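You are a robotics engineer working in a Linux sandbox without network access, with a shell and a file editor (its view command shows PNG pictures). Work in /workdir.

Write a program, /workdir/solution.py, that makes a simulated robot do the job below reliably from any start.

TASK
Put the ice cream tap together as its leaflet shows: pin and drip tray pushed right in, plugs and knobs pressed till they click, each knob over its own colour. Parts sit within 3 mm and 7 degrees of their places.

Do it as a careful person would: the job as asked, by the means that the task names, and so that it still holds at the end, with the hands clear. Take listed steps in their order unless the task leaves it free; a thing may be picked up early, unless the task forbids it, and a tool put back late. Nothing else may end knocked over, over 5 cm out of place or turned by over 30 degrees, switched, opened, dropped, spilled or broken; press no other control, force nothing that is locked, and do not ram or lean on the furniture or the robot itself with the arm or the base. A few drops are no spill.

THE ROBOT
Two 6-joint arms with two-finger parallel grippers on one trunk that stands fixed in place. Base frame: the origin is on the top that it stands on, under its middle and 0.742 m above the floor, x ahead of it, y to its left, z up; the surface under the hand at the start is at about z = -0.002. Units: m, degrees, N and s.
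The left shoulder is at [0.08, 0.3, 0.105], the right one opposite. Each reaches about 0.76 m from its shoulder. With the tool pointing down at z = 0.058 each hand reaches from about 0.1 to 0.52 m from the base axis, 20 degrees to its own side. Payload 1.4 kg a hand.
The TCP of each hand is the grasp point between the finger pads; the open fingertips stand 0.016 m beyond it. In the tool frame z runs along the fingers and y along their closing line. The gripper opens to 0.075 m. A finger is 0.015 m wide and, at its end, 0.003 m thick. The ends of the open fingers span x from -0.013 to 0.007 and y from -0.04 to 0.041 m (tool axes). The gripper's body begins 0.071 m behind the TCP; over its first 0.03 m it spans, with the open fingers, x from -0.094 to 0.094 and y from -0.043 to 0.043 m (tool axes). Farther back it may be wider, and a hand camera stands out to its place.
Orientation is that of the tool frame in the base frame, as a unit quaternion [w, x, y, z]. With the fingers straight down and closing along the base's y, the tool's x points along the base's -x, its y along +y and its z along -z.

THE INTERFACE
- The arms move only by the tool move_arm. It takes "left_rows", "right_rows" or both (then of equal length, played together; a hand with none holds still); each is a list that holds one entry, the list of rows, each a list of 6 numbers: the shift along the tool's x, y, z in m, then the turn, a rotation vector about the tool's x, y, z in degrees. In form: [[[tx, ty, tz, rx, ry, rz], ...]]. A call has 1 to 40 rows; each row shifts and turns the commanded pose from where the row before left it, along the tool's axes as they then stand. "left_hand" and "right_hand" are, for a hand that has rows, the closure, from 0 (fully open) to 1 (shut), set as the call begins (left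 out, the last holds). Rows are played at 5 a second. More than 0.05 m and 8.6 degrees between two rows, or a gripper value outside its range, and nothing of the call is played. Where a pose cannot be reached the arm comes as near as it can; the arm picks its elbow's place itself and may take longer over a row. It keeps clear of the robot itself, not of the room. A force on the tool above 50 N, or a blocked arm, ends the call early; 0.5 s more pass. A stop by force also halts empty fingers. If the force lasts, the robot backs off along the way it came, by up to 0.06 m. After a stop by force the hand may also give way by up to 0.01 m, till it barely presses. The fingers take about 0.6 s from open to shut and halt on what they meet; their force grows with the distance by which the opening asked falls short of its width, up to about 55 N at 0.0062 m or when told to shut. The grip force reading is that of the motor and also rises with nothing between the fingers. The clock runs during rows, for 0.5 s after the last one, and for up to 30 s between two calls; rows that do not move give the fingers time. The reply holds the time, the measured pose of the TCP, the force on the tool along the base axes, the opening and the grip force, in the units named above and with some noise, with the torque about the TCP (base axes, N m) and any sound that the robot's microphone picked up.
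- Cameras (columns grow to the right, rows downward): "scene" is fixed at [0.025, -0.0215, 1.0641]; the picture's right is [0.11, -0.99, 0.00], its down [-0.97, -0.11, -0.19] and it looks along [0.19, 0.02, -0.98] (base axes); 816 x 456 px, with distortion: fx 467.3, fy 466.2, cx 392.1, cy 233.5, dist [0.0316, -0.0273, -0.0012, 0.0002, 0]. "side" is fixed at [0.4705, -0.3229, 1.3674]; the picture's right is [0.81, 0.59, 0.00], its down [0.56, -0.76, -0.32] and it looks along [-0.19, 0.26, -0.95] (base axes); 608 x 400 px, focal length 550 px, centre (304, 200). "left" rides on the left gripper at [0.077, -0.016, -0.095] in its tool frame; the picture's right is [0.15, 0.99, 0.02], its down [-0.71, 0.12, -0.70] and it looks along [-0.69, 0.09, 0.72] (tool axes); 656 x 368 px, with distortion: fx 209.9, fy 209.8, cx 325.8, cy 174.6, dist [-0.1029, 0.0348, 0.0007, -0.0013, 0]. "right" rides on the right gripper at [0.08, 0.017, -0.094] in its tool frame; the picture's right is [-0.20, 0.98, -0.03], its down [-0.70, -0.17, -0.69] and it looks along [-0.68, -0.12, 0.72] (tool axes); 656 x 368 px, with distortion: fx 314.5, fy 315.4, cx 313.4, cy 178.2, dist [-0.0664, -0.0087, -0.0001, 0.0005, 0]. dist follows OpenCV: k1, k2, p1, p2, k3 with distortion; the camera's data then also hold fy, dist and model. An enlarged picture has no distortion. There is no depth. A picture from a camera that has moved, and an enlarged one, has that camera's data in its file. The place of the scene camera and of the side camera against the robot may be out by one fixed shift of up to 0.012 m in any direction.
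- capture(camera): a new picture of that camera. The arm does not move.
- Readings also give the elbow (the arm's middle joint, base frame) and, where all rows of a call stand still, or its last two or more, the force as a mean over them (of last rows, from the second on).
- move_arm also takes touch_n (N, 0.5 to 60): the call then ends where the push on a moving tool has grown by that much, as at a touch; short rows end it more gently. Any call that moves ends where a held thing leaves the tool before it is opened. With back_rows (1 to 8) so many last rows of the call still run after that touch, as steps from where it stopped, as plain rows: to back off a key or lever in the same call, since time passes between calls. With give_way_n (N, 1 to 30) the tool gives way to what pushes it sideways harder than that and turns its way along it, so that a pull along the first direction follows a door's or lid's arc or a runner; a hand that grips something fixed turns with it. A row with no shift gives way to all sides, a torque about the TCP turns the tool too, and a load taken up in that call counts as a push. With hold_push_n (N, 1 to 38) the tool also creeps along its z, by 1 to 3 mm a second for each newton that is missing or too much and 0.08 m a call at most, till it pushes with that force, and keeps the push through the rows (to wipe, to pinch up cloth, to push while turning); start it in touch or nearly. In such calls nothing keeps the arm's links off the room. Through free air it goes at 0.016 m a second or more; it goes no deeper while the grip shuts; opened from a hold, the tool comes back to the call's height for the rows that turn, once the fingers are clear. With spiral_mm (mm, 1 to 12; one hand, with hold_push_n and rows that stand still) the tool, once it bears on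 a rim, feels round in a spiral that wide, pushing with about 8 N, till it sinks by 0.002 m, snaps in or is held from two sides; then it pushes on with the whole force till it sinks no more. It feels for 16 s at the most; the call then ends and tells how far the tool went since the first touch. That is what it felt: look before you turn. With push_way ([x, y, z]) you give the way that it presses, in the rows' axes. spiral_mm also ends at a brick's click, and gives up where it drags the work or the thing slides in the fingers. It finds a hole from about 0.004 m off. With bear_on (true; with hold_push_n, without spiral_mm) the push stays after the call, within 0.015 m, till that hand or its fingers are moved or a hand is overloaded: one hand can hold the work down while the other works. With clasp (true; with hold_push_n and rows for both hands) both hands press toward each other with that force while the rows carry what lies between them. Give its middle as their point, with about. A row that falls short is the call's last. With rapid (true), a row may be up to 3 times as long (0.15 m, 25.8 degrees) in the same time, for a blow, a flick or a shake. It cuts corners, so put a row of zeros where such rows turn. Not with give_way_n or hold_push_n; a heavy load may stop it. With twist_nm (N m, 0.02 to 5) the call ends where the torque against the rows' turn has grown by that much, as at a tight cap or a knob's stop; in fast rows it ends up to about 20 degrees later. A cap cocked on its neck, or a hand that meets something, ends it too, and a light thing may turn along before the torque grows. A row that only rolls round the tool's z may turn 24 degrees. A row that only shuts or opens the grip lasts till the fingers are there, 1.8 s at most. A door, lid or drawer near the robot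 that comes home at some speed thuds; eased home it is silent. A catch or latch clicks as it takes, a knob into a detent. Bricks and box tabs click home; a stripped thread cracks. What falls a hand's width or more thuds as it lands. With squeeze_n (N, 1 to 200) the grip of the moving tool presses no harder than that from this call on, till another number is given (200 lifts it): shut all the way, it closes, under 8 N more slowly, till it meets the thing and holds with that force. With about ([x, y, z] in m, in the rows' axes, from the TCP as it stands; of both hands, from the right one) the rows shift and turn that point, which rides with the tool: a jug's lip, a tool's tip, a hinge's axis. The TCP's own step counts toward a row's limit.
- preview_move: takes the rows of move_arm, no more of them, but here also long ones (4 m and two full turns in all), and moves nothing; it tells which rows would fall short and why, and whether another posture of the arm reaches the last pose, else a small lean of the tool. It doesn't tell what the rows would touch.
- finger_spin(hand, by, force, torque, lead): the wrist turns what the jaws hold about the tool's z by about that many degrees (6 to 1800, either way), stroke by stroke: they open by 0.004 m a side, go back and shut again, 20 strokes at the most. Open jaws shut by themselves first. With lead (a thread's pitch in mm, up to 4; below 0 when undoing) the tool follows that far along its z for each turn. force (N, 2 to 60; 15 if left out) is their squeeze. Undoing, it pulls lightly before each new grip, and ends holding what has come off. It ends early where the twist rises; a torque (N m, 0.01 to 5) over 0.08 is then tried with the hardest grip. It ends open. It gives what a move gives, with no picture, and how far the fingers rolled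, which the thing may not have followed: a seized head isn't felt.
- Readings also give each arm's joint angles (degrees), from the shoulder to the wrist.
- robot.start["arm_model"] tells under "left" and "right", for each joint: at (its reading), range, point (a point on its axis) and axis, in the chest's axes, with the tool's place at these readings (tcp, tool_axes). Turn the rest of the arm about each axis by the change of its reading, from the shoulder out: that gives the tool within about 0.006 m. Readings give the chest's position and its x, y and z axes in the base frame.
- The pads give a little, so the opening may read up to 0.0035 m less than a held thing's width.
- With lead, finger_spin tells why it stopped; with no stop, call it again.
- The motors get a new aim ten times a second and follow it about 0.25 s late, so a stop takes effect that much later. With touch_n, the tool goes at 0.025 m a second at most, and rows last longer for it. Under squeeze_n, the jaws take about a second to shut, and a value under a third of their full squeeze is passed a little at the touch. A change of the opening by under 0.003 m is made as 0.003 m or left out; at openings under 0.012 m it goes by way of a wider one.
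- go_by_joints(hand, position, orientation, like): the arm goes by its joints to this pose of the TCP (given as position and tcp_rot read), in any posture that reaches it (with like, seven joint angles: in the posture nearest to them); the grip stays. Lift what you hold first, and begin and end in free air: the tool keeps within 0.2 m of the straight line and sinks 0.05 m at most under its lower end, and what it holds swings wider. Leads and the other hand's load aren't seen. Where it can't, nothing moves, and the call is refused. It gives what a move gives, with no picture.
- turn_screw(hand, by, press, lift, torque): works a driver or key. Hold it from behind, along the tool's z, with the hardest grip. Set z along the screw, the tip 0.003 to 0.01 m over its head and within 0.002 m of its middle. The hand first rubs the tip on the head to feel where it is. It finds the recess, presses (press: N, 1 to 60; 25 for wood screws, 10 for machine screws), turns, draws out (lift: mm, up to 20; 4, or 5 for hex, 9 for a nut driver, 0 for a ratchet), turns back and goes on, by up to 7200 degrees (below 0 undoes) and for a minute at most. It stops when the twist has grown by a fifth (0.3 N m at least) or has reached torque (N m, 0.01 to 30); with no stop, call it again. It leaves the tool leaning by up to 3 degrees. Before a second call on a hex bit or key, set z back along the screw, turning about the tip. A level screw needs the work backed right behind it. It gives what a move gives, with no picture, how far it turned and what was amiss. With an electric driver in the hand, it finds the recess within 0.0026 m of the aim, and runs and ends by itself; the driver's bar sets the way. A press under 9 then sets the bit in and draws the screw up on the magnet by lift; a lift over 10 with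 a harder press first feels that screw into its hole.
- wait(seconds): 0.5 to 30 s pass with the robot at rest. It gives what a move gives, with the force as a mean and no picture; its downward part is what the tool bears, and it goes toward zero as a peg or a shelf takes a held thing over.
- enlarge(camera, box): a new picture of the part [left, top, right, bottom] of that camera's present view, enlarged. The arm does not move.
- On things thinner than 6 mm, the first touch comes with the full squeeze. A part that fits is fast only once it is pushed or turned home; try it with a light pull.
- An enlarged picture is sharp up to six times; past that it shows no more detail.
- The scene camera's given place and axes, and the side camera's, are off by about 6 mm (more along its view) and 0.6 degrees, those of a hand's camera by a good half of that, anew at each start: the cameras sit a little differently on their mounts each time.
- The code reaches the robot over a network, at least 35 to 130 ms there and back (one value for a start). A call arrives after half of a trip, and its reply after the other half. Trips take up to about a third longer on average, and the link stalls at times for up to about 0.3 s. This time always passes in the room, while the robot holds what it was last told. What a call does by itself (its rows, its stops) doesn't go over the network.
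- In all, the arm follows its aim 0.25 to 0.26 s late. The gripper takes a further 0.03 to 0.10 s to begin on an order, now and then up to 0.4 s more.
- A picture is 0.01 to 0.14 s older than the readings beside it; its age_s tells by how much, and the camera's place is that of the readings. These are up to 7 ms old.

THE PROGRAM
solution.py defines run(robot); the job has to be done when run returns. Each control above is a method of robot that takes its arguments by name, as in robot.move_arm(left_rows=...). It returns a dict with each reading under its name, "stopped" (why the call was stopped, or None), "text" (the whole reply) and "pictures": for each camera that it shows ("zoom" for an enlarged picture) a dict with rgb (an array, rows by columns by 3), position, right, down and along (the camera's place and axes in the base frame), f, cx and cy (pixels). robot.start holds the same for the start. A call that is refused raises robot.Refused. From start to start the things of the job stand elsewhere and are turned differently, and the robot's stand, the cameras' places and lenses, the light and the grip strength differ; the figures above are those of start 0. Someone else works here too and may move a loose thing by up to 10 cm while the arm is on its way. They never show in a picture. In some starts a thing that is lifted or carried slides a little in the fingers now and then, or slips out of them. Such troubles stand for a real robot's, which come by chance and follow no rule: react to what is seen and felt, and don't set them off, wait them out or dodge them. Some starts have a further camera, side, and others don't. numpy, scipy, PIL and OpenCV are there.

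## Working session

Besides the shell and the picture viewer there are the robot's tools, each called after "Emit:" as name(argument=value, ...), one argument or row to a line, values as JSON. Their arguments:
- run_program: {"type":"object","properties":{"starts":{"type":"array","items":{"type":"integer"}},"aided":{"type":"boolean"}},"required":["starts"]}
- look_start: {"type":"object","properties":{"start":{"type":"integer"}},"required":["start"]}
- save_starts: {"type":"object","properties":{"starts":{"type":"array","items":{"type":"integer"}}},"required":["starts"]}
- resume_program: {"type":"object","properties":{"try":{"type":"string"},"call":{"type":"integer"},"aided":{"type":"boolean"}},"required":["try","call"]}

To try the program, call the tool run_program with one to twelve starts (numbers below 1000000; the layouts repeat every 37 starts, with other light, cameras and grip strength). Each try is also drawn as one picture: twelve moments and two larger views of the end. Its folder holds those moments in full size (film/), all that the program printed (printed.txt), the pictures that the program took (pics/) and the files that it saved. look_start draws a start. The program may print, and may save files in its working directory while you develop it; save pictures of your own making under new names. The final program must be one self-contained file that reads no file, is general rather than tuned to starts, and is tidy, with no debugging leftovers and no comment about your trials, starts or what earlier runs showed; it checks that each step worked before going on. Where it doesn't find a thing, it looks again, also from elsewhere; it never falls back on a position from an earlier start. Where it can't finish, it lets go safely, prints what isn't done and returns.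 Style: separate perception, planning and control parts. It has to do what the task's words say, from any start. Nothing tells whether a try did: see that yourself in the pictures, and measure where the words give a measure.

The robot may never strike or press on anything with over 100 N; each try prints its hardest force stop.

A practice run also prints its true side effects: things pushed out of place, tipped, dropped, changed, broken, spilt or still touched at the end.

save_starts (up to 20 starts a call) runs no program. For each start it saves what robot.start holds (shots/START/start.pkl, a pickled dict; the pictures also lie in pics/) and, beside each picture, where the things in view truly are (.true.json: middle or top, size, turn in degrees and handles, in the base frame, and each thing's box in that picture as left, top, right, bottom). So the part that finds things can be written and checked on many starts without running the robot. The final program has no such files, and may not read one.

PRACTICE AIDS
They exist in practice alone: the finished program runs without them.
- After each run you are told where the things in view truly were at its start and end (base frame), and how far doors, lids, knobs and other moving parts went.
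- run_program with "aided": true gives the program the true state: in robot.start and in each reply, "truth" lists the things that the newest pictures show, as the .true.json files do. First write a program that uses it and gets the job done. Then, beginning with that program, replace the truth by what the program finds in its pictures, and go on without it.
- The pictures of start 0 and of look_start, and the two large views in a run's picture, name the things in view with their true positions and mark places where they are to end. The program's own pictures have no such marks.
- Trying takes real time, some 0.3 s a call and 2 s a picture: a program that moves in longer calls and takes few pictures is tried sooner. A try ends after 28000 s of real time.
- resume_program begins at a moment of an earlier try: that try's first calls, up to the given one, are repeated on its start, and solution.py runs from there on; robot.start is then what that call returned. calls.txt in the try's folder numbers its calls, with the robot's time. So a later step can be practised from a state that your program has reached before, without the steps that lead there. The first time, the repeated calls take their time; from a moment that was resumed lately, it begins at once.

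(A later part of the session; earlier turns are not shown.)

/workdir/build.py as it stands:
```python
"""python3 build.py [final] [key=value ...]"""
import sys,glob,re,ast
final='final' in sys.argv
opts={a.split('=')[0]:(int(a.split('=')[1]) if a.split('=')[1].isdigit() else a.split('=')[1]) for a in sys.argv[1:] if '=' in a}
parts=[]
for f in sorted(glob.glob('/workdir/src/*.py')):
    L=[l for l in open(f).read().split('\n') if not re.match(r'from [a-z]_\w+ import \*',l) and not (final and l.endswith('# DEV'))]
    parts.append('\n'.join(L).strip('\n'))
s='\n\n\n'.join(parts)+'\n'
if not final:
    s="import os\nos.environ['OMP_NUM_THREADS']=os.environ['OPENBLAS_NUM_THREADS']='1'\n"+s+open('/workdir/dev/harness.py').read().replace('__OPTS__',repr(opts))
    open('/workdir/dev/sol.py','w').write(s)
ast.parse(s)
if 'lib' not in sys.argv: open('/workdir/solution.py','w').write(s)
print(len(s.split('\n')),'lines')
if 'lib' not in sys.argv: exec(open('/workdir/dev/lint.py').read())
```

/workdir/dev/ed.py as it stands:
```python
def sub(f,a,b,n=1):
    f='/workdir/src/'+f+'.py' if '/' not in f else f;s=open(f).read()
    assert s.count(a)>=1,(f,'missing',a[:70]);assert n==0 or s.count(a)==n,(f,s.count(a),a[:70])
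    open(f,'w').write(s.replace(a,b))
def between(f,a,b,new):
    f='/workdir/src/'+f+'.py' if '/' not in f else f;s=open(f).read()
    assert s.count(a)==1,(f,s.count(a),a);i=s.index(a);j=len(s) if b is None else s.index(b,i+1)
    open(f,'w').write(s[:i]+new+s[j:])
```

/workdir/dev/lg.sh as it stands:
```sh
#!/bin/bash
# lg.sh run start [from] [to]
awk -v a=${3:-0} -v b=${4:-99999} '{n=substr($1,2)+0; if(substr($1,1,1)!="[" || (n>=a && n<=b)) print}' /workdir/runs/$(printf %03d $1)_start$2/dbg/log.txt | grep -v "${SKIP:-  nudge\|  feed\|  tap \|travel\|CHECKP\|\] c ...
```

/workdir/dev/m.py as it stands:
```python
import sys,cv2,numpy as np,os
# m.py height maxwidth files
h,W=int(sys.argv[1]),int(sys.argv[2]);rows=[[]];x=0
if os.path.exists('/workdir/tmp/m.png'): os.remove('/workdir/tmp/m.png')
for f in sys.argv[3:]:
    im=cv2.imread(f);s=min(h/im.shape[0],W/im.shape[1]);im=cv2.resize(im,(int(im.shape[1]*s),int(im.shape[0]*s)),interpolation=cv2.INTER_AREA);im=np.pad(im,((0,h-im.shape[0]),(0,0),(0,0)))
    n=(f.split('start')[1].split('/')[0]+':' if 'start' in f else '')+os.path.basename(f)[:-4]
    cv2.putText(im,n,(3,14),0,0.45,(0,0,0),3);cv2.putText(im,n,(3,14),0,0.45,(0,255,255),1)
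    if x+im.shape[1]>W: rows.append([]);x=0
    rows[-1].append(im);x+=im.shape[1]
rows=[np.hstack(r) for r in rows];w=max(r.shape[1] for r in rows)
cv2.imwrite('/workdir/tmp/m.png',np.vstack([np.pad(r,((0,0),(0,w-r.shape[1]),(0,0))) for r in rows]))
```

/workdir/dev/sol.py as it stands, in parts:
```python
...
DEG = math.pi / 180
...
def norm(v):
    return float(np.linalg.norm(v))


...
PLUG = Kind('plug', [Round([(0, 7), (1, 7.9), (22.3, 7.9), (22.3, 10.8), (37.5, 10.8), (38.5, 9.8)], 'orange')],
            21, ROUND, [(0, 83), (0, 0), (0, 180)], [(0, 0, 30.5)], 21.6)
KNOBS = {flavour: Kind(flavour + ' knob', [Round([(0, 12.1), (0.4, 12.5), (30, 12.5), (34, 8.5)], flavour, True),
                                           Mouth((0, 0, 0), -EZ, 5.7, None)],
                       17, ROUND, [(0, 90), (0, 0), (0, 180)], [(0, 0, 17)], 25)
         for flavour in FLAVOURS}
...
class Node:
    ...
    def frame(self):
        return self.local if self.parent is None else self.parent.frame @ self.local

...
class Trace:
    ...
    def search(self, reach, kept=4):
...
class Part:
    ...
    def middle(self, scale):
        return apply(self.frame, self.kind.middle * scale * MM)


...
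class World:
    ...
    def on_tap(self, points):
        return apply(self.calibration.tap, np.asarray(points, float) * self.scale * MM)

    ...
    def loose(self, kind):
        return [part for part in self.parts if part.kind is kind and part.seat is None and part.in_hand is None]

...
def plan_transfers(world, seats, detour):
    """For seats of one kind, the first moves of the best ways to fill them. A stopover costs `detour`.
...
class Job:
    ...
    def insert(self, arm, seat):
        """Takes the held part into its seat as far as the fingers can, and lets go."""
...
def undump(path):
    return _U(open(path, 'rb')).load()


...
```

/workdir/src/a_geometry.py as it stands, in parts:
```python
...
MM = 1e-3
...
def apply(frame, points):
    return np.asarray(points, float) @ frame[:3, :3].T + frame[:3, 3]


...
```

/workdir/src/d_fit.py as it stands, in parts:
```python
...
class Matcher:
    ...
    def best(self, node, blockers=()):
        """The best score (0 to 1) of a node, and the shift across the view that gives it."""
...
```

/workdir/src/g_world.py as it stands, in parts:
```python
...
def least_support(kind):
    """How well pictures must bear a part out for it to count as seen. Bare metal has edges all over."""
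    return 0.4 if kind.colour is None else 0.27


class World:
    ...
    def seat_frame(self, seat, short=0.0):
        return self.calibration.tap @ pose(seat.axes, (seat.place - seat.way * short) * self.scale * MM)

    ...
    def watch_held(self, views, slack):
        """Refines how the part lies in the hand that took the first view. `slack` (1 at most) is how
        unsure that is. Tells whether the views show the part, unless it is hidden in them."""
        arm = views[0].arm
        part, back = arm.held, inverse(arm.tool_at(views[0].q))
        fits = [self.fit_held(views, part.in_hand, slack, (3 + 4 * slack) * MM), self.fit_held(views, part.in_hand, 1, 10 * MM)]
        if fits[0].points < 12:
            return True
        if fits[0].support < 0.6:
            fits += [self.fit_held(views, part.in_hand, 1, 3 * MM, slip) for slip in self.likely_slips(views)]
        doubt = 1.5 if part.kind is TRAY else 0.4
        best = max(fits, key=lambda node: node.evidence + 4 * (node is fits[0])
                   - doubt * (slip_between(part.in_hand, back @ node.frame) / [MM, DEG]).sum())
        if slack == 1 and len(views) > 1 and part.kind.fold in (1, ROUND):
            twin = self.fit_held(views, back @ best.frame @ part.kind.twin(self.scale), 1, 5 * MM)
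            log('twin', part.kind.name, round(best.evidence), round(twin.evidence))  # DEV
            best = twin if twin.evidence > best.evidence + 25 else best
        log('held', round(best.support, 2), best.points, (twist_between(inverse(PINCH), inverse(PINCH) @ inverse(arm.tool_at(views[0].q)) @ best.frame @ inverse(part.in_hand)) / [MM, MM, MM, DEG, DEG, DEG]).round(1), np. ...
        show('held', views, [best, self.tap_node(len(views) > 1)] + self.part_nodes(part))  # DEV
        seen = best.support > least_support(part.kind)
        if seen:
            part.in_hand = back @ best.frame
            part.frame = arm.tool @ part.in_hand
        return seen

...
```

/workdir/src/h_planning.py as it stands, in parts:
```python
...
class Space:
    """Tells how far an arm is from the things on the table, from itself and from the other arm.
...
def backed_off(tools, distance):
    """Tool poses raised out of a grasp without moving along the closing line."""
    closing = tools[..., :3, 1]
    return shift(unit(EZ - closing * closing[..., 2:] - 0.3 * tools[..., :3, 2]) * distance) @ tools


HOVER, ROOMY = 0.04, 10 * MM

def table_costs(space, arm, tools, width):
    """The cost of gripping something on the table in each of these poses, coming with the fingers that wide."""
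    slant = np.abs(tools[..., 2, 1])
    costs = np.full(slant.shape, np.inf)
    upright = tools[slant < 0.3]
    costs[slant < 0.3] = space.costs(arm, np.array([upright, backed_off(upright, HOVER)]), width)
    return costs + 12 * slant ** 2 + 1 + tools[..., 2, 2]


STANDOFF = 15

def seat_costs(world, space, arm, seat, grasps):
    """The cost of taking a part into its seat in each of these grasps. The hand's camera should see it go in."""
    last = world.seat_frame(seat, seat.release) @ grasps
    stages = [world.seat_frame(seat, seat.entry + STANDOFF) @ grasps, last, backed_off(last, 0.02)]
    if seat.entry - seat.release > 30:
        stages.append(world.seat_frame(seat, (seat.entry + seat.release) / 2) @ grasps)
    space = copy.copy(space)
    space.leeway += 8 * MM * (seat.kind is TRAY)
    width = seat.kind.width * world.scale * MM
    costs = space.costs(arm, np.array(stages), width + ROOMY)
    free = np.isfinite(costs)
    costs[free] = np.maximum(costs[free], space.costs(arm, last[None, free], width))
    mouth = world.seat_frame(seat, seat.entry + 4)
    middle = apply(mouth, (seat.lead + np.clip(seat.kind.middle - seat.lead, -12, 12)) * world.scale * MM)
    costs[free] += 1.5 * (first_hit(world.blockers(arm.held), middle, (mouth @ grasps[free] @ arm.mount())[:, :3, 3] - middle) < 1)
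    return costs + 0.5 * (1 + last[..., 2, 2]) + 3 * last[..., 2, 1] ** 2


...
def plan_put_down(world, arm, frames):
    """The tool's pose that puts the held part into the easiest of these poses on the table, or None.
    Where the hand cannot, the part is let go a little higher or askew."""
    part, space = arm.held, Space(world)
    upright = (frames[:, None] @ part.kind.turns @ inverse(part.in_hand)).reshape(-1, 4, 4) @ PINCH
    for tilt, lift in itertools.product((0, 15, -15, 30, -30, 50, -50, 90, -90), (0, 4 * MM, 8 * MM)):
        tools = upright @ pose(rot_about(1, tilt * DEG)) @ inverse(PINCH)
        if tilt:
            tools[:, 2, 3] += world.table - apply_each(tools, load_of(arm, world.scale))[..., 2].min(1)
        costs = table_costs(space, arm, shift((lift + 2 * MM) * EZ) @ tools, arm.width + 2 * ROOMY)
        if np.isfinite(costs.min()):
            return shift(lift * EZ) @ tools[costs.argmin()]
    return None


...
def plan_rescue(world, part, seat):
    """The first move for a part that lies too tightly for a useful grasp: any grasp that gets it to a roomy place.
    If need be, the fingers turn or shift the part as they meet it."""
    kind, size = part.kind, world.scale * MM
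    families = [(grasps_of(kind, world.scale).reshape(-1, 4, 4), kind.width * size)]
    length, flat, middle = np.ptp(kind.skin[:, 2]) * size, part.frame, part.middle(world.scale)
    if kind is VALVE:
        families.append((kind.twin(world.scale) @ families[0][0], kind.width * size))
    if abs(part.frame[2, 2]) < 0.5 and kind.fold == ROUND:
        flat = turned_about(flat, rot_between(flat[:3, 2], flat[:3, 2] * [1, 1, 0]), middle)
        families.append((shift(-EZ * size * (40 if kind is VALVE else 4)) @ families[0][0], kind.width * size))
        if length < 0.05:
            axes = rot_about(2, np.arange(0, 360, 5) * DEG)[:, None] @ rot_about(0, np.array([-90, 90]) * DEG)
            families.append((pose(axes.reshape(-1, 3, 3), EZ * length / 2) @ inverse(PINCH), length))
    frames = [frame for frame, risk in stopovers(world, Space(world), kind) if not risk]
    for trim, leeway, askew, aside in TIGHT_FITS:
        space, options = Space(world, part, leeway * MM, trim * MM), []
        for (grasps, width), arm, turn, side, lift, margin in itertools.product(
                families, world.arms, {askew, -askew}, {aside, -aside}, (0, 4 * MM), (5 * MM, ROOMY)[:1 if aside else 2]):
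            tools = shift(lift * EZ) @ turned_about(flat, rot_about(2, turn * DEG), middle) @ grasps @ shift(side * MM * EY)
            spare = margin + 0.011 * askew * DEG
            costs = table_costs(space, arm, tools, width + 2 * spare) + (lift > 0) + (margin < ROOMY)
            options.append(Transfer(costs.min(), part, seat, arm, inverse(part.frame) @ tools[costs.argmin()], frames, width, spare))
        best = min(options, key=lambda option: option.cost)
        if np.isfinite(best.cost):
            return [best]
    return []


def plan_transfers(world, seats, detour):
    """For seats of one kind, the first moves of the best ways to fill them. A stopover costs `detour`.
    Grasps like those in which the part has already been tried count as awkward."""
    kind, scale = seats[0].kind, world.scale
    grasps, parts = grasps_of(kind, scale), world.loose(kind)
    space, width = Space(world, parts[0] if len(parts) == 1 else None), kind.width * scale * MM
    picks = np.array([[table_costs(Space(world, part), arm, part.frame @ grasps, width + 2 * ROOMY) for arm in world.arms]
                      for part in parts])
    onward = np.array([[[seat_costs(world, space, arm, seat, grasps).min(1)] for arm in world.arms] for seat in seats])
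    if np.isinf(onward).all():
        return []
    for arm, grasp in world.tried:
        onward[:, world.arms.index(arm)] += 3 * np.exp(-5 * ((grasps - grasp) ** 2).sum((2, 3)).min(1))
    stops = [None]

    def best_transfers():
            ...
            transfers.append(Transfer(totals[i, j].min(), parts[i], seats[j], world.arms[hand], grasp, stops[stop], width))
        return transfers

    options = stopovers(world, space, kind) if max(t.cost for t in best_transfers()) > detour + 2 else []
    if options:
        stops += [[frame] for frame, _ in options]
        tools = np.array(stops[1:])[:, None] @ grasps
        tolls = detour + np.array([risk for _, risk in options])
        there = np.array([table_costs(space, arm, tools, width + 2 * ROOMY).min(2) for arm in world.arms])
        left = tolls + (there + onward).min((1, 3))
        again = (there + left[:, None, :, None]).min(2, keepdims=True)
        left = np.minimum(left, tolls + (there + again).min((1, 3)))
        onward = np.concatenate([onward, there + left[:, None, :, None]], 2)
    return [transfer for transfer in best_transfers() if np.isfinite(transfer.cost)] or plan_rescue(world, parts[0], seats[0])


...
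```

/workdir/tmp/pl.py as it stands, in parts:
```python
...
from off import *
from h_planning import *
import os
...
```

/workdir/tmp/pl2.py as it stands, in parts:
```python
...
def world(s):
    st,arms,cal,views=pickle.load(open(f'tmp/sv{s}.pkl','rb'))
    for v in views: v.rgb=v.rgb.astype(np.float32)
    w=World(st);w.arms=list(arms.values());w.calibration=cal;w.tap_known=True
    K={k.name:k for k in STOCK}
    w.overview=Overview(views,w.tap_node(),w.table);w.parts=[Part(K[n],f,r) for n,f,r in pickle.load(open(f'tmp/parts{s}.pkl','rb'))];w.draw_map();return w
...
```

```bash
cd /workdir && SKIP="nudge\|feed\|\] cal\|  tap" dev/lg.sh 30 152 270 370 | head -40; SKIP="nudge\|\] cal\|  tap" dev/lg.sh 30 151 814 824; dev/lg.sh 30 151 825 900 | grep berry | cut -c1-150; cat runs/0[23][0-9]_*/dbg/log.txt | grep renewed | sed 's/.*True//; s/[][]//g' | awk '{print int($4*2)/2}' | sort -n | uniq -c | tr '\n' ';'; python3 dev/m.py 300 1000 runs/030_start152/dbg/{0293,029[4-9],028?}_held.jpg
```

```text
[273 531s] seated 0.62 47 [-0.566 0.804 0.522]
[273 531s] CHECKPOINT real 779 cpu 166 pics 77
[273 531s] transfer plug [40. -55. 92.3] left 3.9 lean 70 None
[276 541s] travel left [2, 3, 2] [-62. -10. 43. 63. 7. 39.] lack [-0.2 0.4 -0.1 0.1 0. -0.1]
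[277 541s] recognise plug 0.6 0.1 [0.167 0.22 0.005] (0.6, ([-0.5, -2.9, -2.4, -0. , -0. , 0. ]))
[283 549s] picked plug miss 0.7 width 21.8
[286 552s] held 0.29 72 [0.2 -0.1 23.7 0.2 2.1 -0.5] [-35. -28. -3. -15. -22. -25. -29.]
[289 561s] renewed True [0.1 0.21 0.57 2.75 -0.78 -0.32]
[290 562s] travel left [6, 2, 2] [-20. 43. -36. 83. -73. 97.] lack [0. 0.2 0.6 1.6 -0.4 -0.4]
[291 569s] travel right [0, 1, 0] [15. 1. 10. 46. 38. 51.] lack [0. 0.3 0.3 -0.2 0.4 0.6]
[293 569s] twin plug -93 -98
[293 569s] held 0.0 97 [-0.1 -0.1 0.2 0. -0.1 0.1] [-93. -93. -86. -93. -88. -78. -77.]
[293 569s] offset [38.971 4.661 2.743]
[293 569s] SETBACK the plug is not seen in the fingers
[297 584s] travel left [2, 5, 2] [-3. -14. 40. 60. -12. -90.] lack [-0.4 0.3 0. 0.1 0.2 -0.1]
[298 584s] held 0.0 81 [0. 0. -0. -0. 0. 0.] [-44. -44. -43. -35. -39. -39. -32.]
[313 606s] travel left [4, 1, 0] [25. -25. 0. 75. 0. 0.] lack [-0.2 -0.4 -0.4 0.3 0.9 0.1]
[314 610s] travel right [0, 1, 0] [-25. -25. 0. 75. -0. -0.] lack [-0. -0.3 -0.6 0.7 -0.6 -0.1]
[315 615s] travel left [0, 1, 0] [3. -20. 14. 84. 20. 90.] lack [-0.3 0.3 0.8 0.3 0.5 0.6]
[317 618s] travel left [0, 1, 0] [-24. -20. 14. 84. 20. 90.] lack [-0.6 -0.2 0.6 -0.3 0.4 0.4]
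[319 621s] travel left [0, 1, 0] [-51. -20. 14. 84. 20. 90.] lack [-1.1 -0.2 0.5 -0.2 0.2 -0.4]
[321 623s] travel left [0, 1, 0] [-78. -20. 14. 84. 20. 90.] lack [-0.5 -0.4 0.5 0.1 0.1 0. ]
[323 631s] travel left [0, 1, 0] [-59. 8. -14. 84. -20. -90.] lack [0. 0.7 -0.7 0.3 -0.6 -0.5]
[325 634s] travel left [0, 1, 0] [-34. 8. -14. 84. -20. -90.] lack [0.2 0.7 -0.5 0.1 -0.5 -0.7]
[327 637s] travel left [0, 1, 0] [-9. 8. -14. 84. -20. -90.] lack [-0. 0.3 -0.2 -0. -0.3 -0.6]
[329 640s] travel left [0, 1, 0] [16. 8. -14. 84. -20. -90.] lack [-0.1 -0.1 0.1 -0. -0.4 -0.8]
[331 642s] travel left [0, 1, 0] [41. 8. -14. 84. -20. -90.] lack [0.2 -0.6 0.1 0.2 -0.5 -0.2]
[333 648s] travel left [0, 1, 0] [25. -25. 0. 75. 0. 0.] lack [-0.4 -0.3 0.4 -0.3 0.6 0.1]
[334 653s] travel right [0, 1, 0] [-3. -20. 14. 84. -20. -90.] lack [0.4 0.1 0.6 0.6 -0.5 -0.6]
[336 656s] travel right [0, 1, 0] [24. -20. 14. 84. -20. -90.] lack [0.7 -0.1 0.3 0.2 -0.3 -0. ]
[338 658s] travel right [0, 1, 0] [51. -20. 14. 84. -20. -90.] lack [0.7 -0. 0.1 0.3 -0.3 0.2]
[340 661s] travel right [0, 1, 0] [78. -20. 14. 84. -20. -90.] lack [0.7 0.1 0.3 0.4 -0.3 0.3]
[342 669s] travel right [0, 1, 0] [59. 8. -14. 84. 20. 90.] lack [-0. 0.8 -0.5 0.1 0.6 0.6]
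[344 671s] travel right [0, 1, 0] [34. 8. -14. 84. 20. 90.] lack [0.1 0.2 -0. 0.1 0.1 0.6]
[346 674s] travel right [0, 1, 0] [9. 8. -14. 84. 20. 90.] lack [0.2 -0.1 0.6 -0. -0. 0.7]
[348 677s] travel right [0, 1, 0] [-16. 8. -14. 84. 20. 90.] lack [-0.2 -0.3 0.9 -0.6 0. 0.5]
[350 680s] travel right [0, 1, 0] [-41. 8. -14. 84. 20. 90.] lack [-0.2 -0.7 1.1 -0.2 0.1 0.2]
[352 685s] travel right [0, 1, 0] [-25. -25. 0. 75. -0. -0.] lack [0.7 -0.7 0.6 -0.1 -0.7 -0.3]
[353 691s] travel left [0, 1, 0] [-16. 34. -31. 76. -31. -48.] lack [-0.4 1.2 -1. 0.5 -0.8 -0.7]
[355 695s] travel left [0, 1, 0] [25. -25. 0. 75. 0. 0.] lack [-0.5 -0.6 0.8 -0.3 1.2 -0.4]
[814 1296s] seated 0.75 75 [-0.502 0.528 0.561]
[814 1296s] CHECKPOINT real 1564 cpu 165 pics 174
[814 1296s] transfer berry knob [-33. 0. 170.8] left 7.7 lean 90 None
[816 1303s] travel left [0, 3, 2] [-27. 35. -19. 57. 4. 52.] lack [-0.2 -0.4 1.4 -0.5 0.1 0.3]
[817 1303s] recognise berry knob 0.78 0.0 [0.514 0.113 0.007] (0.78, ([-0.1, -0.1, -1.4, -0.3, -0. , 0. ]))
[819 1307s] feed 12.0 reached 11.0 push 1.1 behind 0.9 [0.3 0.6 -0. -0. 0.1 -0.3]
[820 1308s] feed 24.0 reached 24.9 push 0.6 behind -0.0 [0.1 -0.7 -0. -0. 0. -0.1]
[821 1309s] feed 34.0 reached 33.2 push 1.1 behind 0.8 [0.1 -0. -0. 0. 0.1 0. ]
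[822 1310s] feed 40.0 reached 40.0 push 1.0 behind 2.9 [-0.8 -0.7 0. 0.1 0.2 0. ]
[823 1312s] picked berry knob miss 1.0 width 0.0
[824 1314s] SETBACK the fingers missed the berry knob
[874 1423s] transfer berry knob [-33. 0. 170.8] left 6.0 lean 130 (1, ([0.226, 0.152, 0.007]), 0.025081063204670656, 0.01)
[877 1437s] recognise berry knob 0.7 0.0 [0.542 0.169 0.008] (0.7, ([-0.5, -0.5, 2.7, 0.1, -0.1, -0. ]))
[887 1449s] picked berry knob miss 2.4 width 23.7
      1 -1.5;      3 -1;      8 -0.5;     44 0;     10 0.5;      2 2;      1 2.5;      1 3;
```

View /workdir/tmp/m.png

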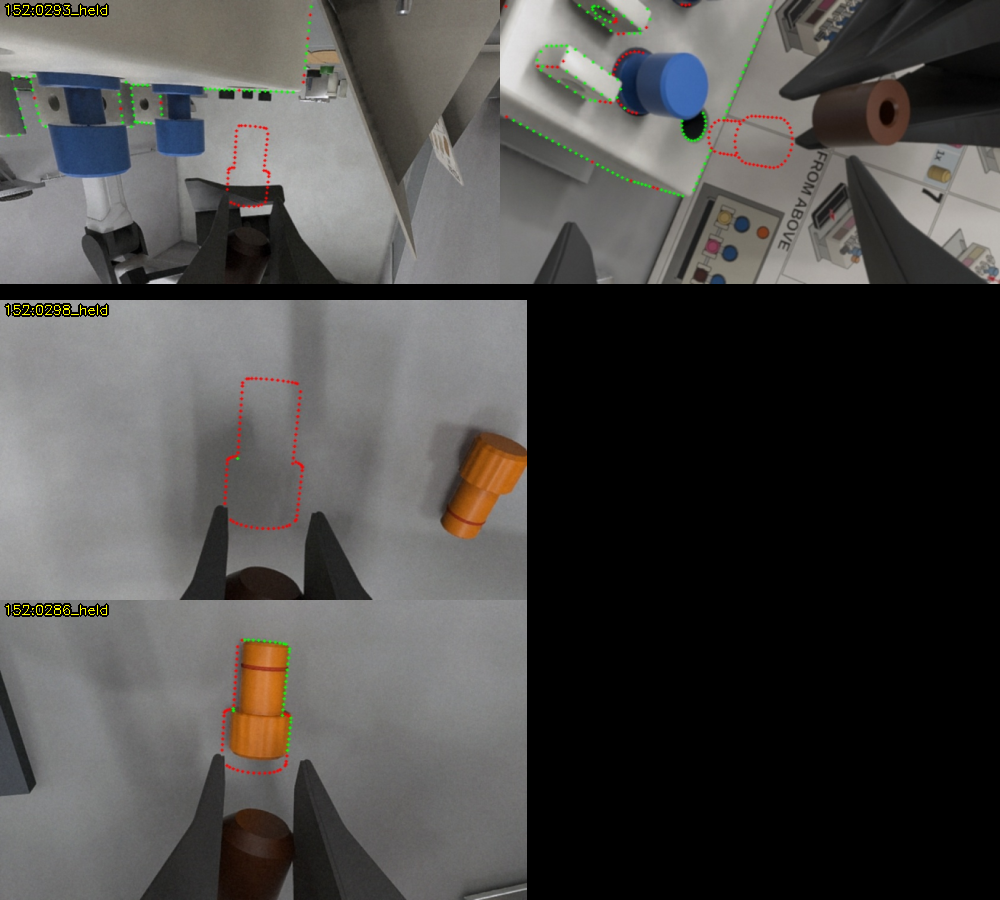

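```bash
cd /workdir && cat > dev/t_k.py <<'E'
import sys; sys.path.insert(0,'/workdir/dev')
from sol import *
job=undump('/workdir/runs/030_start152/dbg/0273_ck.pkl'); w=job.world
for p in w.parts:
    if not p.seat and p.kind in (PLUG,KNOBS['cocoa']): print(p.kind.name,p.middle(w.scale).round(3),p.frame[:3,2].round(2))
seats=[s for s in job.steps[1] if not s.part]
t0=time.time(); t=plan_transfers(w,seats,2.5)[0]
print(t.arm.hand,round(t.cost,1),round(math.atan2(-t.grasp[2,0],-t.grasp[2,2])/DEG),t.stopover and len(t.stopover),time.time()-t0)
E
python3 build.py lib; python3 dev/t_k.py
```

```text
3042 lines
plug [0.278 0.297 0.005] [-0.66 -0.74  0.12]
plug [0.17  0.217 0.005] [-0.14 -0.98  0.12]
cocoa knob [0.162 0.183 0.007] [ 0.34  0.94 -0.  ]
left 2.8 60 None 0.7237992286682129
```

```bash
cd /workdir && python3 - <<'E'
import sys; sys.path.insert(0,'dev')
from ed import sub,between
between('h_planning','def table_costs(','STANDOFF = 15','''def grip_costs(space, arm, stages, width, margin):
    """The cost of the tool poses in `stages` with `margin` to spare on each side of something so wide,
    and of the first of them with the fingers shut on it."""
    costs = space.costs(arm, np.array(stages), width + 2 * margin)
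    free = np.isfinite(costs)
    costs[free] = np.maximum(costs[free], space.costs(arm, stages[0][None, free], width))
    return costs


def table_costs(space, arm, tools, width, margin=ROOMY):
    """The cost of gripping something on the table in each of these poses."""
    slant = np.abs(tools[..., 2, 1])
    costs = np.full(slant.shape, np.inf)
    upright = tools[slant < 0.3]
    costs[slant < 0.3] = grip_costs(space, arm, [upright, backed_off(upright, HOVER)], width, margin)
    return costs + 12 * slant ** 2 + 1 + tools[..., 2, 2]


''')
sub('h_planning','stages = [world.seat_frame(seat, seat.entry + STANDOFF) @ grasps, last, backed_off(last, 0.02)]','stages = [last, backed_off(last, 0.02), world.seat_frame(seat, seat.entry + STANDOFF) @ grasps]')
sub('h_planning','''    width = seat.kind.width * world.scale * MM
    costs = space.costs(arm, np.array(stages), width + ROOMY)
    free = np.isfinite(costs)
    costs[free] = np.maximum(costs[free], space.costs(arm, last[None, free], width))
''','''    costs = grip_costs(space, arm, stages, seat.kind.width * world.scale * MM, ROOMY / 2)
    free = np.isfinite(costs)
''')
sub('h_planning','@ tools, arm.width + 2 * ROOMY)','@ tools, arm.width)')
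sub('h_planning','table_costs(space, arm, tools, width + 2 * spare)','table_costs(space, arm, tools, width, spare)')
sub('h_planning','''table_costs(Space(world, part), arm, part.frame @ grasps, width + 2 * ROOMY) for arm in world.arms]
                      for part in parts])''','''table_costs(Space(world, part), arm, part.frame @ grasps, width) for arm in world.arms] for part in parts])''')
sub('h_planning','table_costs(space, arm, tools, width + 2 * ROOMY)','table_costs(space, arm, tools, width)')
sub('g_world','''        seen = best.support > least_support(part.kind)
        if seen:
            part.in_hand''','''        between_fingers = apply(back @ best.frame, part.kind.skin * self.scale * MM)[:, 2].min() < 16 * MM
        seen = between_fingers and best.support > least_support(part.kind)
        if seen:
            part.in_hand''')
E
python3 build.py lib; python3 dev/t_k.py; grep -n "table_costs" src/*.py dev/t_tight.py | cut -c1-170; sed -n 1,40p dev/t_tight.py
```

```text
3049 lines
plug [0.278 0.297 0.005] [-0.66 -0.74  0.12]
plug [0.17  0.217 0.005] [-0.14 -0.98  0.12]
cocoa knob [0.162 0.183 0.007] [ 0.34  0.94 -0.  ]
left 2.8 60 None 2.046820878982544
src/h_planning.py:278:def table_costs(space, arm, tools, width, margin=ROOMY):
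src/h_planning.py:344:        costs = table_costs(space, arm, shift((lift + 2 * MM) * EZ) @ tools, arm.width)
src/h_planning.py:386:            costs = table_costs(space, arm, tools, width, spare) + (lift > 0) + (margin < ROOMY)
src/h_planning.py:400:    picks = np.array([[table_costs(Space(world, part), arm, part.frame @ grasps, width) for arm in world.arms] for part in parts])
src/h_planning.py:422:        there = np.array([table_costs(space, arm, tools, width).min(2) for arm in world.arms])
import sys,glob
sys.path.insert(0,'/workdir/dev')
from sol import *
import sol
cv2.setNumThreads(1)
sol.log=lambda *a:None
class L(tuple):
    def __iter__(s):
        for x in tuple.__iter__(s): used[:]=[x]; yield x
used=[]; sol.TIGHT_FITS=L(TIGHT_FITS)
def go(w,seats,part,tag):
    used.clear(); c=time.process_time()
    T=plan_transfers(w,seats,2.5)
    at=apply(inverse(w.calibration.tap),part.middle(w.scale))[:2]/MM
    print(tag,part.kind.name,at.round(),'up%.0f'%part.frame[2,2],used,('%.1f'%T[0].cost if T else 'FAIL'),'%.0fs'%(time.process_time()-c),flush=True)
    return T
if sys.argv[1].endswith('pkl'):
  for p in sys.argv[1:]:
    job=undump(p); w=job.world
    step=next(s for s in job.steps if not all(x.done for x in s))
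    for s in step:
        if not s.part and w.loose(s.kind): go(w,[s],w.loose(s.kind)[0],p[-20:])
  sys.exit()
rng=np.random.default_rng(int(sys.argv[1])); t0=time.time(); n=0
paths=sorted(glob.glob('/workdir/runs/02[45]_*/dbg/*_ck.pkl'))
while time.time()-t0<float(sys.argv[2]):
    p=rng.choice(paths); job=undump(p); w=job.world
    step=next((s for s in job.steps if not all(x.done for x in s)),None)
    if step is None or any(x.part and not x.done for x in step): continue
    seats=[x for x in step if not x.part]; parts=w.loose(seats[0].kind)
    if len(parts)!=1 or parts[0].kind.radius>60: continue
    part=parts[0]; seats=seats[:1]
    h=w.heights(part,7*MM)>0
    for arm in w.arms: h|=footprint(arm.kinematics.base + corners(-FOOT, FOOT))
    m=part.middle(w.scale)
    for _ in range(100):
        f=shift(level(rng.uniform(0,7))*rng.uniform(.04,.1))@turned_about(part.frame,rot_about(2,rng.uniform(-1,1)*3.14),m)
        sk=apply(f,part.kind.skin*w.scale*MM)
        if not (footprint(sk)&h).any() and (footprint(sk,.006)&h).any() and sk[:,0].min()>0.03: break
    else: continue
```

```bash
cd /workdir && cat > dev/t_k.py <<'E'
import sys; sys.path.insert(0,'/workdir/dev')
from sol import *
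job=undump('/workdir/runs/030_start152/dbg/0273_ck.pkl'); w=job.world
seats=[s for s in job.steps[1] if not s.part]
for t in plan_transfers(w,seats,2.5): print(t.part.middle(w.scale),t.arm.hand,round(t.cost,1),round(math.atan2(-t.grasp[2,0],-t.grasp[2,2])/DEG),t.stopover and len(t.stopover))
E
python3 dev/t_k.py; cat > dev/t_replan.py <<'E'
import sys,glob,re; sys.path.insert(0,'/workdir/dev')
from sol import *
import sol; sol.log=lambda *a:None
n=0
for d in sorted(glob.glob('/workdir/runs/030_*/dbg/'))[int(sys.argv[1])::2]:
    L=open(d+'log.txt').read()
    for f in sorted(glob.glob(d+'*_ck.pkl')):
        k=int(f[-11:-7]); m=re.search(r'\[%d \d+s\] transfer (.*) \[.*?\] (left|right) ([\d.]+) lean (-?\d+) (.)'%k,L)
        if not m: continue
        job=undump(f); world=job.world
        step=next(s for s in job.steps if not all(x.done for x in s)); seats=[s for s in step if not s.part]
        lying = [part.frame[:3, 3] for seat in seats for part in world.loose(seat.kind)]
        seats = sorted(seats, key=lambda seat: -sum(norm(world.on_tap(seat.place) - place) for place in lying))
        seats = [seat for seat in seats if world.loose(seat.kind)]; seats = [seat for seat in seats if seat.kind is seats[0].kind]
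        T=plan_transfers(world,seats,2.5); n+=1
        if not T: print(f,'NONE'); continue
        t=min(T,key=lambda o:seats.index(o.seat))
        if abs(t.cost-float(m[3]))>0.35: print(f[14:],m[1][:8],m[2],m[3],m[4],m[5],'->',t.arm.hand,round(t.cost,1),round(math.atan2(-t.grasp[2,0],-t.grasp[2,2])/DEG),t.stopover and len(t.stopover),flush=True)
print(n)
E
(OMP_NUM_THREADS=1 python3 dev/t_replan.py 0 & OMP_NUM_THREADS=1 python3 dev/t_replan.py 1; wait)
```

```text
[0.278 0.297 0.005] left 2.8 60 None
[0.17  0.217 0.005] left 10.3 100 1
030_start152/dbg/0273_ck.pkl plug left 3.9 70 N -> left 10.3 100 1
030_start152/dbg/0419_ck.pkl plug left 3.6 10 ( -> left 4.6 15 66
030_start157/dbg/0284_ck.pkl plug left 1.3 -20 ( -> left 1.9 35 66
42
46
```

```bash
cd /workdir && cat build.py && python3 build.py final && sed -n 1,60p solution.py && grep -n "DEV\|log(\|dump(\|open(\|imwrite\|pickle" solution.py | grep -v "np.log(" | head; grep -n "^ *#" solution.py | grep -v "====" | cut -c1-160; awk 'length>130' solution.py | wc -l
```

```text
"""python3 build.py [final] [key=value ...]"""
import sys,glob,re,ast
final='final' in sys.argv
opts={a.split('=')[0]:(int(a.split('=')[1]) if a.split('=')[1].isdigit() else a.split('=')[1]) for a in sys.argv[1:] if '=' in a}
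parts=[]
for f in sorted(glob.glob('/workdir/src/*.py')):
    L=[l for l in open(f).read().split('\n') if not re.match(r'from [a-z]_\w+ import \*',l) and not (final and l.endswith('# DEV'))]
    parts.append('\n'.join(L).strip('\n'))
s='\n\n\n'.join(parts)+'\n'
if not final:
    s="import os\nos.environ['OMP_NUM_THREADS']=os.environ['OPENBLAS_NUM_THREADS']='1'\n"+s+open('/workdir/dev/harness.py').read().replace('__OPTS__',repr(opts))
    open('/workdir/dev/sol.py','w').write(s)
ast.parse(s)
if 'lib' not in sys.argv: open('/workdir/solution.py','w').write(s)
print(len(s.split('\n')),'lines')
if 'lib' not in sys.argv: exec(open('/workdir/dev/lint.py').read())
2883 lines
unused ['_']
long [391, 1140, 1447, 1561, 1670, 1694, 1697, 1744, 1747, 1777, 1880, 1937, 2008, 2067, 2093, 2106, 2133, 2357, 2485]
import contextlib
import copy
import functools
import itertools
import math
import re

import cv2
import numpy as np
from scipy import ndimage
from scipy.optimize import least_squares, linear_sum_assignment
from scipy.sparse.csgraph import dijkstra
from scipy.spatial import cKDTree
from scipy.spatial.transform import Rotation

# ======================================================================================
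# Geometry and kinematics
# ======================================================================================

MM = 1e-3
DEG = math.pi / 180
EX, EY, EZ = np.eye(3)
HANDS = ('left', 'right')


def unit(v):
    v = np.asarray(v, float)
    return v / (np.linalg.norm(v, axis=-1, keepdims=True) + 1e-12)


def norm(v):
    return float(np.linalg.norm(v))


def wrap(angle):
    return (angle + math.pi) % (2 * math.pi) - math.pi


def angle_between(a, b):
    return math.atan2(norm(np.cross(a, b)), float(np.dot(a, b)))


def rot(vector):
    """The rotation matrix of a rotation vector."""
    return cv2.Rodrigues(np.asarray(vector, float).reshape(3, 1))[0]


def rotvec(matrix):
    return Rotation.from_matrix(matrix).as_rotvec()


def rot_about(axis, angles):
    """Rotation matrices about the coordinate axis 0, 1 or 2, for an array of angles."""
    angles = np.asarray(angles, float)
    i, j = (axis + 1) % 3, (axis + 2) % 3
    out = np.zeros(angles.shape + (3, 3))
    out[..., axis, axis] = 1
    out[..., i, i] = out[..., j, j] = np.cos(angles)
    out[..., j, i] = np.sin(angles)
    out[..., i, j] = -out[..., j, i]
746:    for _ in range(2 + max(0, round(math.log(width / fine, 2.5)))):
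17:# Geometry and kinematics
218:# Shapes. They are drawn in millimetres. `edges` gives points on the edges that an eye may
219:# see, the edges' directions, the way out of the shape there, and a code for each point.
409:# The tap, its parts and the gripper, in millimetres at their usual size.
410:# The tap's frame: origin on the table under the middle bore, x to the back, y to the left.
539:# Perception: pictures, colours, and fitting shapes to the edges in pictures
542:# For each colour: its hue and the leeway of that (degrees), its least and greatest strength.
842:# Perception: where the hands and their cameras truly are, learnt from pictures of the tap
854:    # The errors: joint offsets, joint play that fades as the arm moves on, sag under the arm's own
855:    # weight, the twist of the arm's foot, and the twist of the camera on its bracket.
1084:# Perception: a map of the table, and the parts on it
1355:# Perception: all that is known of the bench, and how new pictures change it
1457:    # The tap and the arms
1586:    # The table
1630:    # Parts in a hand and in the tap
1710:# Planning: free space and ways through it
1713:# Balls (x, y, z, radius) in the tool's frame that cover a finger, with y from its pad, and the hand.
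1902:# Planning: looks, grasps and pushes
2065:# Ever bolder ways to get at a part: the trim and the leeway of the space (mm), and how far askew (degrees)
2066:# and off the part's middle (mm) the fingers come.
2172:# Control: one arm
2365:# Control: both arms at the job
2368:# Postures of the left arm that sweep the table, but for the first joint, and that joint's angles.
2388:    # Getting about
2456:    # Looking the bench over
2535:    # Taking parts up and putting them down
2607:    # Seating
2800:    # The whole job
5
```

```bash
cd /workdir && cat dev/lint.py; for n in 391 1140 1447 1561 1670 1694 1697 1744 1747 1777 1880 1937 2008 2067 2093 2106 2133 2357 2485; do sed -n ${n}p solution.py; done
```

```text
import ast,sys,builtins,symtable,collections
src=open('/workdir/solution.py').read();tree=ast.parse(src)
top=symtable.symtable(src,'s','exec');G={s.get_name() for s in top.get_symbols() if s.is_assigned() or s.is_imported() or s.is_namespace()}|set(dir(builtins))
def walk(t):
    for s in t.get_symbols():
        if s.is_global() and s.is_referenced() and s.get_name() not in G: print('undefined',s.get_name(),'in',t.get_name())
    for c in t.get_children(): walk(c)
walk(top)
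F=collections.defaultdict(list);M=collections.defaultdict(list)
for n in tree.body:
    if isinstance(n,ast.FunctionDef): F[n.name].append((n.args,0))
    if isinstance(n,ast.ClassDef):
        for m in n.body:
            if isinstance(m,ast.FunctionDef):
                st=any(getattr(d,'id','')=='staticmethod' for d in m.decorator_list)
                (F[n.name] if m.name=='__init__' else M[m.name]).append((m.args,0 if st else 1))
def ok(c,a,skip):
    names=[x.arg for x in a.args][skip:];need=names[:len(names)-len(a.defaults)];kw=[k.arg for k in c.keywords]
    if any(isinstance(x,ast.Starred) for x in c.args) or None in kw: return True
    return (a.vararg or len(c.args)<=len(names)) and (a.kwarg or all(k in names[len(c.args):] for k in kw)) and all(k in kw for k in need[len(c.args):])
used=collections.Counter();stored=set()
for c in ast.walk(tree):
    if isinstance(c,ast.Name) and isinstance(c.ctx,ast.Load): used[c.id]+=1
    if isinstance(c,ast.Name) and isinstance(c.ctx,ast.Store): stored.add(c.id)
    if isinstance(c,ast.Attribute):
        if isinstance(c.ctx,ast.Load): used[c.attr]+=1
        else: stored.add(c.attr)
    if isinstance(c,ast.Call):
        o=F.get(c.func.id) if isinstance(c.func,ast.Name) else M.get(c.func.attr) if isinstance(c.func,ast.Attribute) and 'np.' not in ast.unparse(c.func) else None
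        if o and not any(ok(c,*x) for x in o): print('arity',c.lineno,ast.unparse(c)[:90])
for c in ast.walk(tree):
    if isinstance(c,ast.Attribute) and ast.unparse(c.value).split('.')[-1] in ('self','world','driver','arm','seat','part','kind','space','view','transfer','calibration') and c.attr not in stored and c.attr not in M: print('attr',c.lineno,ast.unparse(c))
if 'final' in sys.argv: print('unused',[k for k in list(F)+list(M)+list(stored) if not used[k]]);print('long',[i+1 for i,l in enumerate(src.split('\n')) if len(l)>125])
        return join_edges([(points, np.cross(EZ, radial), EZ, np.where(radial @ unit(eye * [1, 1, 0]) > 0.3, CREASE, HIDDEN))])
    """The boards (leaflets) that lean back side by side and face about as the tap does: the lower and upper corners of each."""
            nodes += [Node(part.frame, shapes=LEVER_BERTH, scale=self.scale) for part in parts if part.kind is LEVER and part.seat]
            found = [(0 < first[0] <= least and self.sight_tap_anew(view, blockers)) or first for view, first in zip(views, found)]
        fits = [self.fit_held(views, part.in_hand, slack, (3 + 4 * slack) * MM), self.fit_held(views, part.in_hand, 1, 10 * MM)]
                                    for advance in sorted(np.arange(short, -8 - 24 * (part.kind is LEVER), -5), key=abs)[:14]]
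            spread = np.column_stack([np.diag([1.5 * MM] * 3 + [3 * DEG] * 3) * play, np.r_[way @ frame[:3, :3] * 0.01, 0, 0, 0]])
    """The least gap from these balls to the arm's own upper arm, both arms' feet, the other's shoulder and the camera pole."""
    beyond_feet = np.abs(np.stack([centres[..., 0], np.abs(centres[..., 1]), centres[..., 2]], -1) - np.abs(base) * [1, 1, 0])
        self.table, self.heights, self.leeway, self.mishaps = world.table, world.heights(without, trim), leeway, world.mishaps
        vias += chance.normal([0, -12, -14, 0, 0, 0], [14, 12, 14, 18, 18, 30], (150, 6)) * DEG * chance.uniform(0.2, 1.8, (150, 1))
    back, up, lean = (a.ravel() for a in np.meshgrid(np.arange(0, 0.13, 0.02), [0, 0.02, 0.045], np.arange(-30, 11, 10) * DEG))
    costs[free] += 1.5 * (first_hit(world.blockers(arm.held), middle, (mouth @ grasps[free] @ arm.mount())[:, :3, 3] - middle) < 1)
TIGHT_FITS = ((0, 0, 0, 0), (4, 2, 0, 0), (4, 2, 12, 0), (8, 3, 0, 0), (8, 3, 0, 3), (8, 4, 12, 0), (8, 4, 24, 0), (8, 5, 0, 7),
            options.append(Transfer(costs.min(), part, seat, arm, inverse(part.frame) @ tools[costs.argmin()], frames, width, spare))
    picks = np.array([[table_costs(Space(world, part), arm, part.frame @ grasps, width) for arm in world.arms] for part in parts])
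    return [transfer for transfer in best_transfers() if np.isfinite(transfer.cost)] or plan_rescue(world, parts[0], seats[0])
            pixels = np.clip(centre + lens['f'] * flat * (1 + square * (lens['dist'][0] + square * lens['dist'][1])), 0, size)
        self.check_seats([seat for seat in self.unlocked_seats() if not (first_time or seat.part) and world.missing(seat.kind)])
```

```bash
cd /workdir && sed -n 60,214p src/a_geometry.py; sed -n 1,54p src/c_models.py
```

```text
    out[..., i, j] = -out[..., j, i]
    return out


def rot_between(a, b):
    """The smallest rotation that takes direction a to direction b."""
    return rot(unit(np.cross(a, b)) * angle_between(a, b))


def pose(rotation=None, position=(0, 0, 0)):
    rotation = np.eye(3) if rotation is None else np.asarray(rotation, float)
    position = np.asarray(position, float)
    out = np.zeros(np.broadcast_shapes(rotation.shape[:-2], position.shape[:-1]) + (4, 4))
    out[..., :3, :3] = rotation
    out[..., :3, 3] = position
    out[..., 3, 3] = 1
    return out


def shift(vector):
    return pose(None, vector)


def inverse(frame):
    turned = np.swapaxes(frame[..., :3, :3], -1, -2)
    return pose(turned, -(turned @ frame[..., :3, 3:])[..., 0])


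def apply(frame, points):
    return np.asarray(points, float) @ frame[:3, :3].T + frame[:3, 3]


def apply_each(frames, points):
    return points @ np.swapaxes(frames[..., :3, :3], -1, -2) + frames[..., None, :3, 3]


def spin(angles):
    return pose(rot_about(2, angles))


def corners(low, high):
    return np.array(list(itertools.product(*zip(low, high))), float)


def small_motion(twist):
    """The pose of a shift (first three numbers) and a turn (last three)."""
    return pose(rot(twist[3:6]), twist[:3])


def twist_between(a, b):
    """The shift and turn from pose a to pose b, along the axes of a."""
    step = inverse(a) @ b
    return np.concatenate([step[:3, 3], rotvec(step[:3, :3])])


def blend(a, b, share):
    return a @ small_motion(twist_between(a, b) * share)


def turned_about(frame, rotation, point):
    return pose(rotation, point - rotation @ point) @ frame


def heading(direction):
    return math.atan2(direction[1], direction[0])


def level(angle):
    return np.array([math.cos(angle), math.sin(angle), 0.0])


def tool_axes(facing, lean):
    """Tool axes with a level closing line. The hand camera looks along `facing`; the fingers
    lean that way from straight down by `lean`."""
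    return rot_about(2, facing) @ rot_about(1, math.pi - np.asarray(lean, float))


class Kinematics:
    """One arm in closed form. Zero angles: upper arm up, forearm and fingers ahead."""

    USED, ZERO = [0, 1, 3, 4, 5, 6], np.array([0, 0, 90, 0, 90, 0.0])

    def __init__(self, model, chest):
        used, zero = self.USED, self.ZERO
        points = np.array(model['point'], float)[used] + chest
        axes = unit(np.array(model['axis'], float)[used])
        tcp = np.array(model['tcp'], float) + chest
        for j, change in enumerate((zero - np.array(model['at'])[used]) * DEG):
            turn = rot(axes[j] * change)
            points[j + 1:] = (points[j + 1:] - points[j]) @ turn.T + points[j]
            axes[j + 1:] = axes[j + 1:] @ turn.T
            tcp = turn @ (tcp - points[j]) + points[j]
        self.signs = np.sign(axes[range(6), [2, 1, 1, 1, 2, 0]])
        ends = (np.array(model['range'], float)[used] - zero[:, None]) * self.signs[:, None] * DEG
        self.low, self.high = ends.min(1), ends.max(1)
        self.base = np.array([points[0, 0], points[0, 1], points[1, 2]])
        self.shoulder = points[1, 0] - points[0, 0]
        self.upper = points[2, 2] - points[1, 2]
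        self.fore = (points[3] - points[2]) * [1, 0, 1]
        self.wrist = points[4, 0] - points[3, 0]
        self.grip = np.array([points[5, 2] - tcp[2], 0, tcp[0] - points[4, 0]])

    def chain(self, q):
        """Tool poses, and a point on each joint's axis with that axis, for joint angles (..., 6)."""
        q = np.asarray(q, float)
        r1 = rot_about(2, q[..., 0])
        r2 = r1 @ rot_about(1, q[..., 1])
        r3 = r2 @ rot_about(1, q[..., 2])
        r4 = r3 @ rot_about(1, q[..., 3])
        r5 = r4 @ rot_about(2, q[..., 4])
        tool = r5 @ rot_about(0, q[..., 5]) @ rot_about(1, math.pi / 2)
        p2 = self.base + r1[..., 0] * self.shoulder
        p3 = p2 + r2[..., 2] * self.upper
        p4 = p3 + r3 @ self.fore
        p5 = p4 + r4[..., 0] * self.wrist
        points = np.stack([np.broadcast_to(self.base, p2.shape), p2, p3, p4, p5, p5], -2)
        axes = np.stack([r1[..., 2], r1[..., 1], r1[..., 1], r1[..., 1], r4[..., 2], r5[..., 0]], -2)
        return pose(tool, p5 + tool @ self.grip), points, axes

    def forward(self, q):
        return self.chain(q)[0]

    def jacobian(self, q):
        tool, points, axes = self.chain(q)
        return np.vstack([np.cross(axes, tool[:3, 3] - points).T, axes.T])

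    def posture(self, readings, tool):
        """The joint angles that agree best with the joints' rounded readings and the tool's noisy one."""
        q = (np.array(readings)[self.USED] - self.ZERO) * self.signs * DEG
        slopes, noise = self.jacobian(q), np.diag([0.15 * MM] * 3 + [0.07 * DEG] * 3) / (0.03 * DEG)
        expected = self.forward(q)
        miss = np.append((tool - expected)[:3, 3], rotvec(tool[:3, :3] @ expected[:3, :3].T))
        return q + slopes.T @ np.linalg.solve(slopes @ slopes.T + noise ** 2, miss)

    def solve(self, tools, offsets=0.0):
        """Joint angles, less `offsets`, for tool poses (..., 4, 4), and the angle left to the nearest
        limit (below zero where the pose is out of reach)."""
        axes = tools[..., :3, :3]
        centre = tools[..., :3, 3] - axes @ self.grip - self.base
        q1 = np.arctan2(centre[..., 1], centre[..., 0])
        local = rot_about(2, -q1) @ axes
        q5 = np.arcsin(np.clip(local[..., 1, 2], -1, 1))
        pitch = np.arctan2(-local[..., 2, 2], local[..., 0, 2])
        rest = rot_about(2, -q5) @ rot_about(1, -pitch) @ local
        q6 = np.arctan2(rest[..., 2, 1], rest[..., 1, 1])
        out = np.hypot(centre[..., 0], centre[..., 1]) - self.shoulder - self.wrist * np.cos(pitch)
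        up = centre[..., 2] + self.wrist * np.sin(pitch)
        fore, span = norm(self.fore), np.hypot(out, up) + 1e-9
        cosine = (span ** 2 - self.upper ** 2 - fore ** 2) / (2 * self.upper * fore)
        bend = np.arccos(np.clip(cosine, -1, 1))
        q2 = np.arctan2(out, up) - np.arctan2(fore * np.sin(bend), self.upper + fore * np.cos(bend))
        q3 = bend - math.atan2(self.fore[0], self.fore[2])
        q = np.stack([q1, q2, q3, wrap(pitch - q2 - q3), q5, q6], -1) - offsets
        room = np.minimum(q - self.low, self.high - q).min(-1)
        return q, np.minimum(room, 0.5 * (bend - 22 * DEG) - 3 * np.maximum(cosine - 1, 0))
from b_shapes import *

# ======================================================================================
# The tap, its parts and the gripper, in millimetres at their usual size.
# The tap's frame: origin on the table under the middle bore, x to the back, y to the left.
# ======================================================================================

TOP, FRONT, PLATE = 114.6, -60.0, 8.0
ROWS = (55.0, 0.0, -55.0)
PLUG_X, HINGE_X, HINGE_Z = 40.0, -33.0, 9.8
LUG_INNER, LUG_OUTER, SHOULDER = 10.75, 19.65, 54.6
HOLES = np.array([(0, y, 13.25) for y in ROWS] + [(PLUG_X, y, 8.25) for y in ROWS[::2]])
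BASE = corners((-92, -99.6, 0), (61.5, 99.6, PLATE))
STAND = [Box(BASE[0], BASE[-1], None, 1.2), Box((-7.3, -81, PLATE - 0.3), (56, 81, 53), None, 0.5)]
STAND += [Box((-55.8, y - 2.3, PLATE - 0.3), (-8, y + 2.3, 17.7), None, 0.8) for y in (-84.7, 84.7)]
FLAVOURS = ('vanilla', 'berry', 'cocoa')


def label(y, colour):
    return Patch((FRONT - 0.2, y, TOP - 24.5), (0, 0, 15), (0, 25, 0), colour)


def tap_shapes(flavours=(None,) * 3):
    shapes = [Box((FRONT, -90, TOP - 62.9), (58, 90, TOP), None, 3.4, creases=False)]
    shapes += [Mouth((x, y, TOP), EZ, radius, 'black', 1.55, 1.7) for x, y, radius in HOLES]
    for y, flavour in zip(ROWS, flavours):
        shapes.append(label(y, flavour))
        for right, left in ((y - LUG_OUTER, y - LUG_INNER), (y + LUG_INNER, y + LUG_OUTER)):
            shapes.append(Box((-46, right, TOP - 0.25), (-20, left, TOP + 20.8), None, 0.8))
            shapes.append(Mouth((HINGE_X, right, TOP + HINGE_Z), -EY, 5, None))
    return shapes


def finger_shapes(side):
    """One finger; y counts from its pad. Each cut is z, the greatest and least x, the inner and outer y."""
    cuts = [(16, 7, -5.9, 0.02, 2.74), (12, 7.1, -9.55, 0.07, 3.38), (-12.15, 7.29, -29.2, 0.74, 7.74),
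            (-42, 8.27, -61.6, 3.73, 19.5)]
    faces = [[(a, side * near, z), (a, side * far, z), (b, side * far, z), (b, side * near, z)]
             for z, a, b, near, far in cuts]
    return [Prism(faces[k], faces[k + 1], 'black', (k == 0, False)) for k in range(3)]


def octagon(radius, z):
    return ring((np.arange(8) + 0.5) * math.pi / 4) * radius + EZ * z


FINGERS = {side: finger_shapes(side) for side in (-1, 1)}
PALM = [Box((-100, -72, -95), (10, 72, -42), None)]
WRIST = [Box((-85, -40, -260), (-5, 40, -95), None), Box((-5, -38, -140), (105, 38, -85), None)]


class Kind:
    """A kind of part. `middle` is the height of its bulk; `fold` is how often it looks the same in one
    turn about its z; `rests` are the turns (degrees about x, then y) in which it can lie on the table;
```

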